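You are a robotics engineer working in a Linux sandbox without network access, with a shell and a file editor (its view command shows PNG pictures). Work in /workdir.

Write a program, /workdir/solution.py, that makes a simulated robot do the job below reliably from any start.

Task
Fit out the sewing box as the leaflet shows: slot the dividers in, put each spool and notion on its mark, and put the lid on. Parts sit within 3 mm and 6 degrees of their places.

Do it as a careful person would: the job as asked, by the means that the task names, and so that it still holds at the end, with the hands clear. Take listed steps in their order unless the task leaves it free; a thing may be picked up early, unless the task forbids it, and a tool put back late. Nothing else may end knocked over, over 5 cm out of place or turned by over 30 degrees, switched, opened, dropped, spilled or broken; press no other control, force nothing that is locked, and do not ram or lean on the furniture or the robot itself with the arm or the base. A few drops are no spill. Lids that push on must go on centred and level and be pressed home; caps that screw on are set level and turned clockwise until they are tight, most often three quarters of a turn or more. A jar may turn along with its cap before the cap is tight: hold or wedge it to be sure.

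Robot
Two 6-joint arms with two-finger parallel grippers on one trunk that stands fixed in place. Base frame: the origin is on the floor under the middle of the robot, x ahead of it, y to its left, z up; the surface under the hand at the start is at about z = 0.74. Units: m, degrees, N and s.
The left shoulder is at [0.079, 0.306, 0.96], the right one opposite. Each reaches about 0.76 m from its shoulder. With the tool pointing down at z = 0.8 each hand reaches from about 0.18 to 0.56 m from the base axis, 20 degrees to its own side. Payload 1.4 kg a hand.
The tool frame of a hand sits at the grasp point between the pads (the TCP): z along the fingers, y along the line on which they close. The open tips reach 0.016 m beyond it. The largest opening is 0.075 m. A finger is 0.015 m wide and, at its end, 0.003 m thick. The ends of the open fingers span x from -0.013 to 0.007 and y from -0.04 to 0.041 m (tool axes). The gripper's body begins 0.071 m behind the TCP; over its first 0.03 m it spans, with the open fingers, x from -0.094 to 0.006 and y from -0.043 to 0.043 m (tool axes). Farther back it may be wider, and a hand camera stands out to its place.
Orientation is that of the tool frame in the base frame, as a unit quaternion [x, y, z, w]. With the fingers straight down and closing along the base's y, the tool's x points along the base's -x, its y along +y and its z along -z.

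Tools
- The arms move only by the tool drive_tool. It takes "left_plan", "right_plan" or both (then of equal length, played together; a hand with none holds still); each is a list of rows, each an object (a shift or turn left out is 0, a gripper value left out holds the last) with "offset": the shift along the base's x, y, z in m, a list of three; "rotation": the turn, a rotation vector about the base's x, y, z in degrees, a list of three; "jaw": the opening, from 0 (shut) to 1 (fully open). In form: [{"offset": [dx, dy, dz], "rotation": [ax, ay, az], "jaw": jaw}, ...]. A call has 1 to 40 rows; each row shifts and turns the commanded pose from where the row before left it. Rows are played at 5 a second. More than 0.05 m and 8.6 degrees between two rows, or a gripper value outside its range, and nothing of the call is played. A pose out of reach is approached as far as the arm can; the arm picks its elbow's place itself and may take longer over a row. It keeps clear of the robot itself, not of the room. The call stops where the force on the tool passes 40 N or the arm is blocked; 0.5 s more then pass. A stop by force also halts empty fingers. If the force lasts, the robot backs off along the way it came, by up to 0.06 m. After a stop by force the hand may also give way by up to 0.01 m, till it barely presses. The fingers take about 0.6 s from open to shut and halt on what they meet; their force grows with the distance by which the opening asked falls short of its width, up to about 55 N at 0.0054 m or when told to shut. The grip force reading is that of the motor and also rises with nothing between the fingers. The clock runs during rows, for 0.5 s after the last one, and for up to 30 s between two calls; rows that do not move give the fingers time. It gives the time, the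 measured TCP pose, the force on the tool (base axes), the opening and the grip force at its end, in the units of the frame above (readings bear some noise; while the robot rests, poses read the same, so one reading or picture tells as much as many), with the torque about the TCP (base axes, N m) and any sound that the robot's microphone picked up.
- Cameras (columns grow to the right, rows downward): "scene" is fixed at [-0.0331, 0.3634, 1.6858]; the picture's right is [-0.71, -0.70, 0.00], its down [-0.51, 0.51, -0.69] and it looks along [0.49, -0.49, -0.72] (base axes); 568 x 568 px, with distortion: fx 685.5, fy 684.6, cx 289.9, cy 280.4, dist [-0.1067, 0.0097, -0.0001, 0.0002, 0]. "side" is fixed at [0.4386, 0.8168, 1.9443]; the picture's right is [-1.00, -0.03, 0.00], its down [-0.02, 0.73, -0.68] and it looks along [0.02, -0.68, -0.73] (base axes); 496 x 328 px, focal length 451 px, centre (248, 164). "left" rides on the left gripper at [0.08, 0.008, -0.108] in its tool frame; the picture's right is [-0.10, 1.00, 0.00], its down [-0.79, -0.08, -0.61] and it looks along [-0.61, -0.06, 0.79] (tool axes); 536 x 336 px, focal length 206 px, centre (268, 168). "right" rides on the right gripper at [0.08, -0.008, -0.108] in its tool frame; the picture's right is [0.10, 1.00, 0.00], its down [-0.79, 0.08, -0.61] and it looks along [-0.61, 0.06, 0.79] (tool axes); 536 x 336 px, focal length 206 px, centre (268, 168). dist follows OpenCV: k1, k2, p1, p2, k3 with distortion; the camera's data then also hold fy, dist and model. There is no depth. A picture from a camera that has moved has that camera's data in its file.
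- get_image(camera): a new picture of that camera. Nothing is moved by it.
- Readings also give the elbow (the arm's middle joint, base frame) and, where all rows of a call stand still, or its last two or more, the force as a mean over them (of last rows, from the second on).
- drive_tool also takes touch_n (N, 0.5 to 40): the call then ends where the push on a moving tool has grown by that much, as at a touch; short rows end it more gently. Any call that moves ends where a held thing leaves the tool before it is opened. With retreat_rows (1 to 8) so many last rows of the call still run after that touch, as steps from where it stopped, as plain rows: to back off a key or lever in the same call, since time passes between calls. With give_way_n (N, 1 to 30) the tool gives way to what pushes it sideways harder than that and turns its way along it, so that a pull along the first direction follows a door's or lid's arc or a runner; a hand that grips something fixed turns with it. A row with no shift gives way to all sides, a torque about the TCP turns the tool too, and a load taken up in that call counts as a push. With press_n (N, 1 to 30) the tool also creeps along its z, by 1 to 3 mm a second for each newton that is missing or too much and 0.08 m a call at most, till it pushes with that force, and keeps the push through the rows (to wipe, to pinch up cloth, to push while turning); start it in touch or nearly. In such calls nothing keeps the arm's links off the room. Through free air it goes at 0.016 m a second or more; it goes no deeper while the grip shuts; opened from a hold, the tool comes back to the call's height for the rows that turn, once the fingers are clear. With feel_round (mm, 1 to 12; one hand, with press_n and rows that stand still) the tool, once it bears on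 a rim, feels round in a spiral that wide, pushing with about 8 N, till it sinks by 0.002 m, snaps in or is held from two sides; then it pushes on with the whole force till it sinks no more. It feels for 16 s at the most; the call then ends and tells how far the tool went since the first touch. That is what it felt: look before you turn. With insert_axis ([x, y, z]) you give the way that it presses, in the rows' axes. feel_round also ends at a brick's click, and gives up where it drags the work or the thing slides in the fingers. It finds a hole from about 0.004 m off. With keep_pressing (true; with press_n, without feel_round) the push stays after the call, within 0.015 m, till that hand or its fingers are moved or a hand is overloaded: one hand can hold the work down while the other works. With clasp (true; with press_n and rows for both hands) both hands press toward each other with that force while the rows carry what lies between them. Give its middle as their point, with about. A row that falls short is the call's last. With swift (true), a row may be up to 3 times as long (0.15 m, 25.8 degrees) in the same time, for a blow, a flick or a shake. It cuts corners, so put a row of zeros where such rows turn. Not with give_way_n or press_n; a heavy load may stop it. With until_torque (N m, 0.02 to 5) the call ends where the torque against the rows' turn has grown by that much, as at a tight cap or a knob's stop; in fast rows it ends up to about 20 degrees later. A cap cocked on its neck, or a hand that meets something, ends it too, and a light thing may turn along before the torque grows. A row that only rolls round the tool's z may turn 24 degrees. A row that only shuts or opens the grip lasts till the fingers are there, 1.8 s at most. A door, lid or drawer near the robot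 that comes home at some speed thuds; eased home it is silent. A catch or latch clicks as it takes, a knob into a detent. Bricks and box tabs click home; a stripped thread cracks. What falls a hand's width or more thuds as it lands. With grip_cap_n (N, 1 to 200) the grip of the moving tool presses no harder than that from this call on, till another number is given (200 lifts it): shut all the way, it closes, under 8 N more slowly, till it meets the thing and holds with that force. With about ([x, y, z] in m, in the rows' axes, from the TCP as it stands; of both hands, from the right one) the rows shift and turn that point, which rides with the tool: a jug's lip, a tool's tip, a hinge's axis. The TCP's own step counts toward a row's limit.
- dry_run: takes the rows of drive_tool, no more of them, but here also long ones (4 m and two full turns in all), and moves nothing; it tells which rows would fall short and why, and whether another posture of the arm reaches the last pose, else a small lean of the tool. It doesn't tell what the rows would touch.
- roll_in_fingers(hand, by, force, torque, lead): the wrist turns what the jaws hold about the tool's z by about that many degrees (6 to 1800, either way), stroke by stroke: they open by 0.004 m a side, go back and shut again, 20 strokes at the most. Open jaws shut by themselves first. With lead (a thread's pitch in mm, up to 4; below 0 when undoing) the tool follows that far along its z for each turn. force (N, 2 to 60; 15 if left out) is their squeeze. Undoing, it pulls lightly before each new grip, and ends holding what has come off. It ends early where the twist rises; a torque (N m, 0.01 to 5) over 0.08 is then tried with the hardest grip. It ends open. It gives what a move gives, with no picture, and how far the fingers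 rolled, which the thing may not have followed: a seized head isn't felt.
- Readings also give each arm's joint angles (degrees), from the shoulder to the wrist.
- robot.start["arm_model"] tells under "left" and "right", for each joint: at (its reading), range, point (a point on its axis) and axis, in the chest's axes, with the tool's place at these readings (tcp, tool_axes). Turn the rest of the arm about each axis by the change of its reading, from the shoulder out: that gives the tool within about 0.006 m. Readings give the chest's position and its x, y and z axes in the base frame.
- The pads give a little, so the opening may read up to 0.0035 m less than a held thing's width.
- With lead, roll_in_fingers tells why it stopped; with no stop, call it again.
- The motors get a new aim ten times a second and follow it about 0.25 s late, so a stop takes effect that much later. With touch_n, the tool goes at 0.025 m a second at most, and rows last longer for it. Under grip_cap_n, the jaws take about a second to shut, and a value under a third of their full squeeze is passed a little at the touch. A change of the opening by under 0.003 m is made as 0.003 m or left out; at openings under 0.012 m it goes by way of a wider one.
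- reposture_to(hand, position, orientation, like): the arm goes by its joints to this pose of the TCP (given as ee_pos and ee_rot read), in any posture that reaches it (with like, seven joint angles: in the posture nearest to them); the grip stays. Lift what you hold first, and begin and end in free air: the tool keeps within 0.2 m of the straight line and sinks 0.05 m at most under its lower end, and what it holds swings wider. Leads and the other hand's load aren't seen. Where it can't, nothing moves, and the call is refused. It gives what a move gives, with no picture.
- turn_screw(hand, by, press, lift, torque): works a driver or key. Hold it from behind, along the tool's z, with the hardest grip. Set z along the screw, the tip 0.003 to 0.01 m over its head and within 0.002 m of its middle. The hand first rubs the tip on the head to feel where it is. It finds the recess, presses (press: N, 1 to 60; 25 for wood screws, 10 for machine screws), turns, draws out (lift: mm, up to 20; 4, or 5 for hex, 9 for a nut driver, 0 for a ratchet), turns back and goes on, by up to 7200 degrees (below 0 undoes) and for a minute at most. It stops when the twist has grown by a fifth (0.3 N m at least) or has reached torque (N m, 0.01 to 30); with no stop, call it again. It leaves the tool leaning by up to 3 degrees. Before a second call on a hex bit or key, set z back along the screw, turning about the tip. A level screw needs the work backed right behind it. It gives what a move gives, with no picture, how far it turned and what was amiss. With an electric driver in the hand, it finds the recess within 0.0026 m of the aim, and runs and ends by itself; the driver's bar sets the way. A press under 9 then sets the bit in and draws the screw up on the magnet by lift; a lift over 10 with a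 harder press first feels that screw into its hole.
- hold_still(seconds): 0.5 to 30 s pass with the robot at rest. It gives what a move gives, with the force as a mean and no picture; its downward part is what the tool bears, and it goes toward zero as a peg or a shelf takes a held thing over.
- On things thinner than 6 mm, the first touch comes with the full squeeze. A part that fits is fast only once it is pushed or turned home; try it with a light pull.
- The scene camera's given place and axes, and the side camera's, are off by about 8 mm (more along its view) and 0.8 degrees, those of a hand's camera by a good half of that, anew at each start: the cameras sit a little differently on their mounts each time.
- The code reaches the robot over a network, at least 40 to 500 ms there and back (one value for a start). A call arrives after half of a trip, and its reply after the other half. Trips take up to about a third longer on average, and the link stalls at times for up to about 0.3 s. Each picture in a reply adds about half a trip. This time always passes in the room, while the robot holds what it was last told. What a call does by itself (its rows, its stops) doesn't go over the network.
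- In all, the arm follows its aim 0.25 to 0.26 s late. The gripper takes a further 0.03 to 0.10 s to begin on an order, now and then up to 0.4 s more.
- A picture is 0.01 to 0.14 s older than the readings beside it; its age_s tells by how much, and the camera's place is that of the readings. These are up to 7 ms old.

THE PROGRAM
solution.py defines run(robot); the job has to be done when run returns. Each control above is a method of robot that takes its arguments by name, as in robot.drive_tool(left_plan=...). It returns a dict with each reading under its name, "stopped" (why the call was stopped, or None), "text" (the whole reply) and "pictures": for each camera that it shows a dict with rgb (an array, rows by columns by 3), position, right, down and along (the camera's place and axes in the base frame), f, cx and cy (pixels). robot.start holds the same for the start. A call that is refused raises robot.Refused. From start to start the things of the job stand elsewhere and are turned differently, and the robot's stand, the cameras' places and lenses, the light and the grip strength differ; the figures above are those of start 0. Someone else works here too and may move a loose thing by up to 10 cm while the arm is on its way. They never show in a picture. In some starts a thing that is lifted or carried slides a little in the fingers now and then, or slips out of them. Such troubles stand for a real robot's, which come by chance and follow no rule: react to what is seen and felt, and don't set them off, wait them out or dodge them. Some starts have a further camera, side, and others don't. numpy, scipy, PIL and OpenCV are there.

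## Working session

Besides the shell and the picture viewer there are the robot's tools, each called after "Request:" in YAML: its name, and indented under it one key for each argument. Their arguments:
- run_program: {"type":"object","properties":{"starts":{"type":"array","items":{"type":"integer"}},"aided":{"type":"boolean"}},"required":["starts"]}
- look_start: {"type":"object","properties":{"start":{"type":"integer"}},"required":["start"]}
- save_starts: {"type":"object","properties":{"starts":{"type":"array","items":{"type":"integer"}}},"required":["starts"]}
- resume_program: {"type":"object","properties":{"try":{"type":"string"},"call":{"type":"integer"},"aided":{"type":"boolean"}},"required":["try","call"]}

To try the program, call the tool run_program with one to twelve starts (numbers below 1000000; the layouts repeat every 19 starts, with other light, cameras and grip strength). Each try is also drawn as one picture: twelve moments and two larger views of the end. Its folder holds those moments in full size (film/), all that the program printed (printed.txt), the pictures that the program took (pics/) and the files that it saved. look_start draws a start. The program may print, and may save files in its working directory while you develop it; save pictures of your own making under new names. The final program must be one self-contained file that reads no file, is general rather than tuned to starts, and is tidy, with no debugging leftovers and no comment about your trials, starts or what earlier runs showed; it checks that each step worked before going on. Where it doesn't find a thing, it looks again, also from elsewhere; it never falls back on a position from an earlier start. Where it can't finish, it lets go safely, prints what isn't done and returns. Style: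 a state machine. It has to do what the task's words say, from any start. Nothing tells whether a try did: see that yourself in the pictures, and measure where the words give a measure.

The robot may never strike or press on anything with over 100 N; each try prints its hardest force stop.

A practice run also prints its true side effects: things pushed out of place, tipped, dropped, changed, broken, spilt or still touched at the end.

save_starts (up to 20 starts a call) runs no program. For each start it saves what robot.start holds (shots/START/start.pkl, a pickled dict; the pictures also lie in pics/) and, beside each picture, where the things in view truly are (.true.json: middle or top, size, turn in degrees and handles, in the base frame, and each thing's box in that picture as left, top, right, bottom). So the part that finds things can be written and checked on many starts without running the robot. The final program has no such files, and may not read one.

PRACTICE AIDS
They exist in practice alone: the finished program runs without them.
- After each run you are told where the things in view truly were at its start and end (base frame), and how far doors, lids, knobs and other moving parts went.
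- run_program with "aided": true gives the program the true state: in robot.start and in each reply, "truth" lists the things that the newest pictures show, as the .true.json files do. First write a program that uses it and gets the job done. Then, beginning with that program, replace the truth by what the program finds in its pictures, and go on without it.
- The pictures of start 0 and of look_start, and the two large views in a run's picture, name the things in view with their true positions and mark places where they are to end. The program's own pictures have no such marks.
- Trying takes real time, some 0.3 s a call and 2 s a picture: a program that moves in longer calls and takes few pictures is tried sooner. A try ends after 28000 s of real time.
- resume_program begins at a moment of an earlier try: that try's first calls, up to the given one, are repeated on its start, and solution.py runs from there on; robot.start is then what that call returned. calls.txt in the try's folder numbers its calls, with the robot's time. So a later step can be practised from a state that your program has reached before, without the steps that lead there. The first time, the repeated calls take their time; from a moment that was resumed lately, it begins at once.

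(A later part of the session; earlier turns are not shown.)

```bash
cd /workdir; ls; cat src/s8_job.py
```

```text
ak.py
b_cls.py
b_depth.py
b_doubt.py
b_gain.py
b_hand.py
b_lid.py
b_load.py
b_match.py
b_res.py
b_rest.py
b_seq.py
b_show.py
b_side.py
b_size.py
b_tilt.py
b_tilt2.py
b_var.py
b_view.py
b_view2.py
b_view3.py
bbox.py
bench.py
bench_make.py
brief.py
build.sh
bundle.py
calls.py
dev.py
dims.py
ds.py
ex_lib.py
f_all.py
f_body.py
f_dims.py
f_ff.py
f_fing.py
f_fric.py
f_fric2.py
f_fric3.py
f_fric4.py
f_fric5.py
f_intr.py
f_intr2.py
f_k1.py
f_k2.py
f_k3.py
f_k4.py
f_kin.py
f_pal.py
f_pal2.py
f_small.py
final.sh
flow.py
geo.py
hook_box.py
hook_drop.py
lib.py
mont.py
old
pics
rerun.py
rp.py
runs
shots
show.py
solution.py
src
start0
stuck_make.py
sub.py
t1.py
t_cal.py
t_drift.py
t_find.py
t_floor.py
t_leaf.py
t_leaf2.py
t_leaf3.py
t_leaf4.py
t_margin.py
t_n.py
t_plan.py
t_plan2.py
t_q.py
t_self.py
t_trunk.py
t_zoom.py
tools.py
v
vis0.py
x_box.py
x_dith.py
x_survey.py
# --------------------------------------------------------------------- job

# Pairs of poses (x, y, z, heading, tilt), left and right, that overlook the workplace.
SURVEY = [((300, 60, 950, 0, 8), (300, -380, 950, 0, 8)),
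          ((450, 80, 930, 0, 25), (380, -330, 900, 50, 15)),
          ((380, 150, 900, 50, 15), (460, -450, 930, -15, 25)),
          ((440, 290, 930, 0, 25), (460, -150, 930, 0, 25)),
          ((360, 300, 900, -55, 15), (380, -200, 900, -55, 15)),
          ((300, 320, 950, 0, 8), (300, -130, 950, 0, 8))]
SECOND_LOOK = [((270, 230, 930, 0, -12), (270, -470, 930, -20, -12)),
               ((290, 0, 930, -35, -10), (400, -500, 920, -45, 15)),
               ((400, 300, 920, 40, 10), (270, -230, 930, 0, -12)),
               ((480, 150, 910, -45, 25), (480, -330, 910, 0, 25))]
MOST_MOVES = 12
MOST_TRIES = 6
PRESS_FORCE = 25
DRAG_DEPTH = 5


class State(enum.Enum):
    (SURVEY, CHOOSE, SEARCH, APPROACH, DRAG, GRASP, CARRY, SET_DOWN, REGRIP, HAND_OVER, LINE_UP, INSERT,
     EASE_IN, LOWER, RELEASE, CHECK, DROPPED, REVIEW, PRESS, FINISH, DONE) = range(21)


class Job:
    """The state machine: each state is a method that returns the next state."""

    def __init__(self, robot):
        belief = Belief()
        self.rig = Rig(robot, belief)
        self.scene = Scene(self.rig, belief)
        self.planner = Planner(self.scene)
        self.todo = list(self.planner.seats)
        self.given_up = []
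        self.attempts, self.searches = Counter(), Counter()
        self.move = self.goal = self.origin = self.held_width = None
        self.wanted, self.watchers = [], []
        self.tries = 0
        self.reviewed = self.pressed = self.upright = False

    def run(self):
        state = State.SURVEY
        while state is not State.DONE:
            LOG.state(self, state)  # DEV
            try:
                state = getattr(self, state.name.lower())()
            except Exception as fault:
                LOG(_tb.format_exc())  # DEV
                print(f'The step {state.name} could not be carried out: {fault!r}')
                state = State.DONE if state is State.FINISH else State.FINISH

    # -- helpers

    def overlook(self, poses, widths):
        """Take both hands to a pair of poses and take their pictures."""
        goals = {arm: tool_pose(pose[:3], pose[3] * DEG, pose[4] * DEG)
                 for arm, pose in zip(self.rig.arms, poses)}
        self.rig.travel(goals, dict.fromkeys(goals, widths))
        return [self.rig.picture(arm) for arm in self.rig.arms]

    def has_load(self):
        return self.move.arm.width > self.held_width - min(3.0, self.held_width / 2)

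    def goal_pose(self):
        return self.scene.box.pose() @ self.goal if self.move.final else self.goal

    def load_at(self, height, step=np.eye(4)):
        """The tool's pose with the held thing at a height above its goal, and a step aside."""
        return raised(self.goal_pose() @ step, height) @ inverse(self.move.thing.local)

    def steer_load(self, height, speed=12.0):
        arm, tool = self.move.arm, self.load_at(height)
        if not self.move.final and arm.joints_for(tool) is None:
            # The wrist cannot level it, so it has to pivot in the fingers as it lands.
            tool[:3, :3] = arm.pose()[:3, :3]
        return self.rig.steer(arm, tool, speed)

    def offsets(self, thing, goal):
        """How far the corners or the middle of a thing's foot are from their places at a goal."""
        if thing in self.scene.small:
            foot = carry(inverse(goal), np.r_[carry(goal, thing.solid.middle)[:2],
                                              carry(goal, thing.solid.points)[:, 2].min()])[None]
        else:
            foot = np.array([(-1, -1, 0), (-1, 1, 0), (1, -1, 0), (1, 1, 0)]) * thing.solid.high
        return (carry(thing.pose(), foot) - carry(goal, foot)) @ about(2, yaw_of(goal))

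    def load_offsets(self):
        return self.offsets(self.move.thing, self.goal_pose())

    def is_centred(self, tolerance):
        return (abs(self.load_offsets()[:, :2]) < tolerance).all()

    def centre_load(self, height, tolerance):
        """Steer the held thing over its goal until the joint readings agree."""
        for _ in range(4):
            if not self.steer_load(height) or self.is_centred(tolerance):
                break
        LOG('   centred', self.load_offsets()[[0, -1]].ravel())  # DEV

    def loosen_load(self, slide, pivot):
        """Allow for the held thing having slid and pivoted between the pads.

        A small thing that was taken upright only slides up or down, until it has been pushed about.
        """
        thing = self.move.thing
        if self.upright and self.tries < 3:
            thing.loosen((0.2 * slide, 0.03, 0.2 * slide), 0.02)
            thing.let_sink(slide)
        else:
            twist = 0.03 if thing in self.scene.dividers else 0.2
            thing.loosen((0.7 * slide, 0.03, slide), (twist, pivot, twist))

    def watch(self, touched=False):
        """Look at the held thing and the box; gives the next state if either is lost or has moved."""
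        thing, arm = self.move[:2]
        box, before = self.scene.box, self.scene.box.pose()
        if not self.has_load():
            return State.DROPPED
        self.loosen_load(*(1.2, 2) if touched else (0.5, 0.7))
        if not self.move.final:
            self.scene.look(self.watchers, [thing])
            return None
        if touched:
            box.loosen((1, 1, 0), (0, 0, 0.5))
        self.scene.look(self.watchers, (thing, box))
        if box.local is not None and not differ(box.pose(), before, 15, 10):
            LOG('   seen', self.load_offsets()[[0, -1]].ravel(), arm.force)  # DEV
            return None
        self.rig.steer(arm, raised(arm.pose(), 70), 25)
        if box.local is None:
            self.scene.relocate(box, [self.rig.picture(watcher) for watcher in self.watchers])
        return State.CARRY

    def call_watcher(self, tool):
        """Bring the other hand's camera to look on from the side."""
        arm, other = self.move.arm, self.rig.other(self.move.arm)
        pose = self.planner.viewpoint(other, self.goal_pose(), arm, tool)
        self.watchers = [arm]
        if pose is not None and self.rig.travel({other: pose}, {other: FULL_OPEN}):
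            self.watchers.append(other)
        LOG('   watcher', pose is not None and (pose @ other.mount)[:3, 3] - self.goal_pose()[:3, 3])  # DEV

    def back_off(self, tool):
        """Give up a grasp and remember that it failed."""
        arm = self.move.arm
        self.planner.failures.append((arm, tool))
        self.rig.steer(arm, lifted(arm.pose()), 25)
        return State.CHOOSE

    def seat_in_hand(self):
        """Take the thing to ride with the hand: the pads centre it, and turn a divider flat to them."""
        thing, arm, grip = self.move[:3]
        pose, shift, turn = thing.pose() @ grip.pose, (2, 0.3, 2), (1.5, 2, 2)
        self.upright = thing in self.scene.small and self.planner.lean(thing) < 4 * DEG
        if self.upright:
            axis = thing.pose()[:3, 2] * np.sign(thing.pose()[2, 2])
            pose = frame(pose[:3, 3], rotation(np.cross(axis, UP)) @ pose[:3, :3])
            shift, turn = (1.5, 0.3, 1), (0.5, 0.15, 0.5)
        off = inverse(arm.pose()) @ pose
        if thing in self.scene.dividers:
            off = frame(off[:3, 3], about(1, rotvec(off[:3, :3])[1]))
            turn = (0.5 if grip.width < 10 else 3, 2, 0.5)
        thing.put(arm.pose() @ shifted(off, (0, -off[1, 3], 0)) @ inverse(grip.pose), shift, turn, arm)
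        arm.held, self.held_width, self.watchers = thing, arm.width, [arm]

    def let_go(self, width):
        """Open the hand, and take the thing to rest where it was held."""
        thing, arm = self.move[:2]
        scene, pose, goal = self.scene, thing.pose(), self.goal_pose()
        self.rig.jaws(arm, width)
        arm.held = None
        if thing.heft > 1:
            arm.forget_play(scale=2)
        if not self.move.final:
            turn = about(2, yaw_of(pose @ inverse(goal))) @ goal[:3, :3]
            scene.settle(thing, scene.rested(thing.solid, carry(pose, thing.solid.middle), turn))
        elif thing is scene.lid:
            thing.put(pose, (1, 1, 2), 1, scene.box)
        else:
            shift = carry(pose, thing.solid.middle) - carry(goal, thing.solid.middle)
            lean = 0.4 if thing in (scene.tin, scene.tape, scene.cushion) else 1.5
            thing.put(shifted(goal, shift * (1, 1, 0)), (1, 1, 0.3), (lean, lean, 1), scene.box)

    def ground_load(self, height):
        """A thing that bears on something of known height is as far along the line of sight as that."""
        thing, arm = self.move[:2]
        sight = thing.centre() - (arm.pose() @ arm.mount)[:3, 3]
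        step = sight / sight[2] * (height - self.load_offsets()[:, 2].mean())
        thing.local = inverse(arm.pose()) @ shifted(thing.pose(), step)

    def try_again(self):
        """Lift the held thing off its seat; after many tries it is put aside instead."""
        thing, arm = self.move[:2]
        mouth = self.planner.seats[thing].mouth
        self.tries += 1
        self.rig.relax(arm)
        if self.upright and self.tries < 3 and thing in self.scene.spools.values() \
                and abs(self.load_offsets()[0, 2] - mouth) < 8:
            LOG('   on the peg', self.load_offsets()[0])  # DEV
            self.ground_load(mouth - 1)
            thing.put(thing.pose(), 0.1, 0.02, arm)
        self.steer_load(mouth + 6)
        self.scene.box.loosen((1, 1, 0), (0, 0, 0.5))
        if self.tries < MOST_TRIES:
            return State.LINE_UP
        self.planner.failures.append((arm, self.load_at(0)))
        self.move = self.move._replace(goals=[])
        return State.CARRY

    def is_seated(self, thing, slack=0.0):
        """Whether a thing is seen to be at its place in the box."""
        if thing not in self.scene.known() or self.scene.box.local is None:
            return False
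        pose = inverse(self.scene.box.pose() @ self.planner.seats[thing].pose) @ thing.pose()
        shift = carry(pose, thing.solid.middle) - thing.solid.middle
        lean = lean_of(pose)
        if self.planner.reversible(thing):
            lean = min(lean, np.pi - lean)
        LOG('   misfit', thing.name, shift, '%.1f deg' % (lean / DEG), '%.1f' % (wrap(2 * yaw_of(pose)) / 2 / DEG))  # DEV
        if thing in self.scene.small:
            return np.linalg.norm(shift) < 1.8 + slack and lean < (4 + 2 * slack) * DEG
        highest = shift[2] + abs(pose[2, :2]) @ thing.solid.high[:2]
        # The slots and the lip guide what is down in them, so the height tells the most.
        aside = 4 if thing is self.scene.lid else 2.5
        return (np.linalg.norm(shift[:2]) < aside + slack / 2 and shift[2] < 2.2 + slack
                and highest < 3.2 + slack and lean < 5 * DEG and abs(pose[0, 1]) < 3 * DEG)

    # -- states

    def survey(self):
        """Calibrate the arms on the board and find all things."""
        views = []
        for number, poses in enumerate(SURVEY):
            views += self.overlook(poses, 0 if number % 2 else FULL_OPEN)
        if self.scene.find_board(views) < 0.35:
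            print('The project board was not found.')
            return State.FINISH
        self.scene.find_all(views)
        return State.CHOOSE

    def choose(self):
        """Decide on the next move."""
        scene, planner = self.scene, self.planner
        needed = [scene.box, *self.todo]
        needed += [scene.rack] * any(thing.holder is scene.rack for thing in needed)
        missing = [thing for thing in needed if thing.local is None]
        self.wanted = [thing for thing in missing if self.searches[thing] < 3]
        if self.wanted:
            return State.SEARCH
        if scene.box in missing or scene.box in self.given_up:
            return State.FINISH
        self.given_up += [thing for thing in self.todo if thing not in scene.known()]
        self.todo = [thing for thing in self.todo if thing not in self.given_up]
        if not self.todo or self.todo == [scene.lid] and not all(
                self.is_seated(thing, 4) for thing in self.given_up):
            return State.FINISH
        thing = self.todo[0] if planner.box_is_handy() else scene.box
        if thing is scene.lid and not self.reviewed:
            return State.REVIEW
        self.attempts[thing] += 1
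        allowed = MOST_MOVES * (3 if thing is scene.box else 1)
        self.move = planner.move_for(thing) if self.attempts[thing] <= allowed else None
        if self.move is not None:
            return State.APPROACH
        if thing.holder is None and not self.searches[thing] and self.attempts[thing] < allowed:
            self.searches[thing] += 1
            scene.lose(thing, [thing.pose()])
        else:
            self.given_up.append(thing)
        return State.CHOOSE

    def search(self):
        """Look over the whole workplace for the things that are lost."""
        scene, views = self.scene, []
        for arm in self.rig.arms:
            self.rig.go_home(arm)
        for tour in (SURVEY, SECOND_LOOK):
            for poses in tour:
                views += self.overlook(poses, FULL_OPEN)
            fit(scene.belief, views, scene.known(), scene.known() + scene.fingers, (6, 4, 2))
            for thing in self.wanted:
                if thing.local is None:
                    scene.relocate(thing, views)
            if all(thing.local is not None for thing in self.wanted):
                break
        self.searches.update(thing for thing in self.wanted if thing.local is None)
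        return State.CHOOSE

    def approach(self):
        """Bring the open hand round the thing, looking on the way down."""
        thing, arm, grip, opening = self.move[:4]
        planned = thing.pose()
        self.rig.go_home(self.rig.other(arm))
        if not self.rig.travel({arm: raised(planned @ grip.pose, 55)}, {arm: opening}):
            return self.back_off(planned @ grip.pose)
        for height in (22, 0, None):
< truncated lines 392-399 >
...State.GRASP if opening else State.DRAG

    def drag(self):
        """Draw a thing clear of what hems it in, with the shut fingertips bearing on its top."""
        thing, arm, grip = self.move[:3]
        start, goal = thing.pose(), self.move.goals[0][0]
        tool = raised(start @ grip.pose, -DRAG_DEPTH)
        if self.rig.steer(arm, tool, 4):
            LOG('   bearing', arm.force, arm.pose()[:3, 3] - tool[:3, 3])  # DEV
            self.rig.steer(arm, shifted(tool, (goal - start)[:3, 3] * (1, 1, 0)), 3)
            LOG('   dragged', arm.force, arm.pose()[:3, 3] - tool[:3, 3])  # DEV
        self.rig.relax(arm)
        self.scene.lose(thing, [start, goal])
        return self.back_off(tool)

    def grasp(self):
        """Close the hand, lift the thing and see how it sits."""
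        thing, arm, grip, opening = self.move[:4]
        self.origin, self.tries, self.pressed = thing.pose(), 0, False
        tool = self.origin @ grip.pose
        for _ in range(3):
            if np.linalg.norm(tool[:3, 3] - arm.pose()[:3, 3]) > 1.3:
                self.rig.steer(arm, tool)
        LOG('   grasp miss', tool[:3, 3] - arm.pose()[:3, 3])  # DEV
        if differ(tool, arm.pose(), 5, 10):
            self.rig.relax(arm)
            thing.loosen((3, 3, 0.3), (1, 1, 3))
            return self.back_off(tool)
        seat = self.planner.seats.get(thing)
        self.rig.jaws(arm, 0, seat.force if seat else 200)
        LOG('   width', arm.width, grip.width, self.rig.reply[arm.name + '_grip_force'])  # DEV
        if not max(grip.width - 6, 1.5) < arm.width < grip.width + 3:
            thing.loosen((5, 5, 0.5), (2, 2, 10))
            if arm.width < 1.5:
                self.scene.lose(thing, [self.origin])
            self.rig.jaws(arm, opening)
            return self.back_off(tool)
        self.seat_in_hand()
        self.rig.steer(arm, raised(arm.pose(), 30), 8)
        if self.has_load():
            self.rig.steer(arm, lifted(arm.pose(), carry(thing.local, thing.solid.points)), 20)
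        if not self.has_load():
            return State.DROPPED
        self.scene.look([arm], [thing])
        return State.CARRY

    def carry(self):
        """Take the thing to above its goal, or to a free spot if that cannot be reached."""
        thing, arm = self.move[:2]
        scene, planner, other = self.scene, self.planner, self.rig.other(arm)
        self.rig.go_home(other)
        self.watchers = [arm]
        self.goal = planner.goal_for(self.move) if scene.box.local is not None else None
        if self.goal is None:
            self.move = self.move._replace(goals=planner.spare_spots(thing), final=False)
            self.goal = planner.goal_for(self.move)
        if self.goal is None or self.tries > MOST_TRIES + 3:
            self.move, self.goal = self.move._replace(final=False), self.origin
        height = 25 + (planner.seats[thing].mouth if self.move.final else 20)
        arrived = self.rig.travel({arm: self.load_at(height)}, speed=25)
        if not self.has_load():
            return State.DROPPED
        if not arrived and self.goal is not self.origin:
            planner.failures.append((arm, self.load_at(0)))
            self.tries += 1
            return State.CARRY
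        self.loosen_load(2, 2)
        if self.move.final and thing not in scene.small:
            self.call_watcher(self.load_at(0))
        if self.move.final:
            return State.LINE_UP
        return State.HAND_OVER if self.goal[2, 3] > CLEAR_HEIGHT else State.SET_DOWN

    def set_down(self):
        """Lower the thing onto a free spot until it bears on it."""
        thing, arm = self.move[:2]
        for height in (10, -2):
            if trouble := self.watch():
                return trouble
            if self.goal is not self.origin and not self.planner.is_free(thing, self.goal):
                return State.CARRY
            hanging = arm.force[2]
            self.steer_load(height, 8)
        for height in (-3.5, -5):
            if arm.force[2] < hanging + 1.2:
                self.steer_load(height)
        LOG('   set down', self.load_offsets()[[0, -1]].ravel(), arm.force, hanging)  # DEV
        standing = thing in self.scene.dividers and lean_of(self.goal) < 45 * DEG
        return State.REGRIP if standing and self.tries < MOST_TRIES else State.RELEASE

    def regrip(self):
        """Take a new grip on a standing divider, between fingers that keep it from toppling."""
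        thing, arm = self.move[:2]
        self.attempts[thing] += 1
        move = self.planner.regrip(thing, arm) if self.attempts[thing] < MOST_MOVES else None
        if move is None or thing is not self.todo[0] or not self.planner.box_is_handy():
            return State.RELEASE
        self.steer_load(0)
        self.let_go(move.opening)
        self.move = move
        self.rig.steer(arm, thing.pose() @ move.grip.pose, 4)
        return State.GRASP

    def hand_over(self):
        """Pass a divider that is held by its edges to the other hand, which takes it by its faces."""
        thing, giver = self.move[:2]
        if trouble := self.watch():
            return trouble
        rig, taker = self.rig, self.rig.other(giver)
        move = self.planner.regrip(thing, taker)
        if move and rig.travel({taker: thing.pose() @ raised(move.grip.pose, 50)}, {taker: move.opening}):
            self.watchers = [giver, taker]
            for gap in (22, 0, 0):
                thing.loosen(0.3, (1.5, 0.2, 0.2))
                if trouble := self.watch():
                    return trouble
                rig.steer(taker, thing.pose() @ raised(move.grip.pose, gap), 6)
            rig.jaws(taker, 0)
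            LOG('   taken', taker.width, (inverse(taker.pose()) @ thing.pose() @ move.grip.pose)[:3, 3], giver.force)  # DEV
            if 1.5 < taker.width < move.grip.width + 3:
                self.move, giver.held = move, None
                self.seat_in_hand()
                rig.jaws(giver, 50)
                rig.steer(giver, giver.pose() @ frame((0, 0, -50)))
                return State.CARRY
            rig.jaws(taker, move.opening)
            rig.steer(taker, thing.pose() @ raised(move.grip.pose, 50))
        self.planner.failures.append((giver, self.load_at(0)))
        self.move = self.move._replace(goals=[])
        return State.CARRY

    def line_up(self):
        """Bring the thing exactly over its seat."""
        seat = self.planner.seats[self.move.thing]
        for step in range(5):
            if trouble := self.watch():
                return trouble
            if self.is_centred(np.array(seat.tolerance) * (1.2 + step / 4)) \
                    and self.load_offsets()[:, 2].max() < seat.mouth + 9:
                break
            self.centre_load(seat.mouth + 5, seat.tolerance)
        return State.INSERT

    def insert(self):
        """Let the thing down into the mouth of its seat, circling a little to find the way."""
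        thing, arm = self.move[:2]
        seat = self.planner.seats[thing]
        heights = (2, 0, -7.5, -10)
        if thing in self.scene.small:
            sway = np.array([1.2, 1.2, 0]) * min(self.tries, 3)
            heights = (2, -1.5, -4, -10) if self.tries else heights
        else:
            sway = np.array([1.5 if thing is self.scene.lid else 0.6, 1.5, 1 / thing.solid.high[0]])
            sway *= 1 + min(self.tries, 3) / 3
        shares = np.linspace(0, 1, 36 if sway.any() else 6)[1:, None]
        swings = sway * np.sin(np.pi * shares) ** 0.5 * np.sin(2 * np.pi * shares * (3, 4, 2.5))
        heights = seat.mouth + np.interp(shares[:, 0], (0, 0.15, 0.8, 1), heights)
        self.rig.glide(arm, [self.load_at(height, flat(x, y, 0, yaw))
                             for height, (x, y, yaw) in zip(heights, swings)])
        if trouble := self.watch(True):
            return trouble
        heights = self.load_offsets()[:, 2]
        if heights.max() < seat.mouth - (6.5 if thing in self.scene.dividers else 3):
            return State.LOWER
        if thing in self.scene.dividers and np.ptp(heights) > 1.5:
            return State.EASE_IN
        return self.try_again()

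    def ease_in(self):
        """One end of a divider is in its slot: press toward that end and sweep the other one in."""
        thing, arm = self.move[:2]
        mouth, half = self.planner.seats[thing].mouth, thing.solid.high[0]
        offsets = self.load_offsets()
        side = 1 if offsets[-1, 2] < offsets[0, 2] else -1
        shares = np.linspace(0, 1, 37)[1:]
        ends = np.c_[3 * np.sin(np.pi * shares) ** 0.5 * np.sin(6 * np.pi * shares),
                     np.interp(shares, (0.12, 1), (9, -2))]
        self.rig.glide(arm, [self.load_at(mouth - 8, frame(
            (2 * side, y / 2, z / 2), about(2, -side * y / 2 / half) @ about(1, side * z / 2 / half)))
            for y, z in ends])
        if trouble := self.watch(True):
            return trouble
        return State.LOWER if self.load_offsets()[:, 2].max() < mouth - 5 else self.try_again()

    def lower(self):
        """Take the thing all the way down, without forcing it."""
        thing, arm, scene = *self.move[:2], self.scene
        if thing is not scene.lid:
            self.steer_load(9, 6)
            if self.load_offsets()[:, 2].max() > 14:
                return self.try_again()
        guided = thing in (*scene.dividers, *scene.spools.values(), scene.needles)
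        for depth in (2, 4, 6, 9):
            tolerance = 3.5 if guided and depth > 2 else (0.7 if thing in scene.small else 1.1) + depth / 6
            if thing in scene.small and not (depth > 2 and self.is_centred(1.0)):
                self.centre_load(3, 0.6)
            self.steer_load(-depth, 6)
            if trouble := self.watch(True):
                return trouble
            height = self.load_offsets()[:, 2].mean()
            if thing is scene.cushion and height < 5 and (arm.force[2] > 1.7 or height > 1.5 - depth):
                self.ground_load(0)
            offsets = self.load_offsets()
            height = offsets[:, 2].mean()
            if height > 6 or abs(offsets[:, :2]).max() > 5:
                break
            if height < (3 if depth > 2 or arm.force[2] > 2 else 1.3) and self.is_centred(tolerance):
                return State.RELEASE
        return State.RELEASE if thing is scene.lid and height < 6 else self.try_again()

    def release(self):
        """Let go and draw the hand back."""
        arm, grip = self.move[1:3]
        self.let_go(grip.width + (6 if self.move.final else 14))
        self.rig.steer(arm, raised(arm.pose(), 20), 5)
        self.rig.steer(arm, raised(arm.pose(), 30))
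        self.rig.jaws(arm, FULL_OPEN)
        return State.CHECK

    def check(self):
        """See where the thing has come to rest."""
        thing, scene = self.move.thing, self.scene
        if scene.box.local is not None:
            scene.box.loosen((0.5, 0.5, 0), (0, 0, 0.3))
        open_box = self.move.final and thing is not scene.lid
        scene.look(self.watchers, (thing, scene.box) if open_box else (thing,))
        if thing in scene.dividers and self.tries >= MOST_TRIES:
            scene.lose(thing, [self.goal_pose()])
        if self.move.final and self.is_seated(thing, 0.2 * min(self.attempts[thing] - 1, 3)):
            self.todo.remove(thing)
            if thing.holder is None:
                thing.put(thing.pose(), 0.5, 0.5, scene.box)
        elif self.move.final and thing is scene.lid and not self.pressed and self.is_seated(thing, 3.5):
            return State.PRESS
        return State.CHOOSE

    def press(self):
        """Press home a lid that stands proud, with the shut fingers on its knob."""
        lid, arm = self.move[:2]
        self.pressed = True
        tool = self.planner.pressing_pose(arm, lid)
        self.rig.go_home(self.rig.other(arm))
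        if tool is not None and self.rig.travel({arm: raised(tool, 15)}, {arm: 0}):
            for _ in range(2):
                self.rig.steer(arm, raised(tool, 3), 6)
            push = [raised(arm.aim, -depth) for depth in range(2, 72, 2)]
            self.rig.play({arm: push}, rest=0, touch_n=PRESS_FORCE)
            LOG('   pressed', arm.pose()[:3, 3] - tool[:3, 3], arm.force)  # DEV
            self.rig.relax(arm)
            self.rig.steer(arm, raised(tool, 40))
        self.rig.jaws(arm, FULL_OPEN)
        self.call_watcher(arm.pose())
        self.scene.box.loosen((4, 4, 0), (0, 0, 2))
        lid.loosen((0.5, 0.5, 2), (1, 1, 0.5))
        return State.CHECK

    def review(self):
        """Look over everything in the box once more before the lid goes on."""
        scene, arm = self.scene, self.rig.right
        parts = [thing for thing in self.planner.seats if thing is not scene.lid]
        self.rig.go_home(self.rig.left)
        for thing in parts:
            if thing.local is not None:
                thing.loosen((0.7, 0.7, 0.2), 0.5)
        for heading in (0, 70):
            if scene.box.local is not None and self.rig.travel(
                    {arm: tool_pose(scene.box.pose()[:3, 3] + 95 * UP, heading * DEG)}, {arm: FULL_OPEN}):
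                scene.look([arm], [scene.box, *parts])
        amiss = [thing for thing in parts if not self.is_seated(thing, 0.8)]
        self.given_up = [thing for thing in self.given_up if thing in amiss]
        self.todo = [thing for thing in amiss if thing not in self.given_up] + [scene.lid]
        self.reviewed = len(self.todo) == 1
        return State.CHOOSE

    def dropped(self):
        """The thing has left the hand: see where it went."""
        thing, arm = self.move[:2]
        print(f'The {thing.name} slipped out of the fingers.')
        below = self.scene.rested(thing.solid, thing.centre(), self.origin[:3, :3])
        self.scene.lose(thing, [self.origin, below])
        arm.held = None
        self.rig.relax(arm)
        self.rig.jaws(arm, FULL_OPEN)
        self.rig.steer(arm, lifted(arm.pose()), 25)
        # One picture is not enough for a divider, seen end on, or for what may lie at any height.
        if thing not in self.scene.dividers and not self.scene.over_box(below[:3, 3]):
            self.scene.relocate(thing, self.scene.look(self.watchers))
        return State.CHOOSE

    def finish(self):
        """Tell what is not done, put back anything that is still held, and clear the hands."""
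        undone = [thing.name for thing in self.planner.seats if thing in self.todo + self.given_up]
        print('Not done: ' + ', '.join(undone) if undone else 'The sewing box is fitted out and closed.')
        if self.move is not None and self.move.arm.held is not None:
            self.move, self.goal = self.move._replace(final=False), self.origin
            self.rig.travel({self.move.arm: self.load_at(30)}, speed=25)
            self.steer_load(0, 8)
            self.release()
        for arm in self.rig.arms:
            self.rig.go_home(arm)
        return State.DONE


def run(robot):
    Job(robot).run()
```

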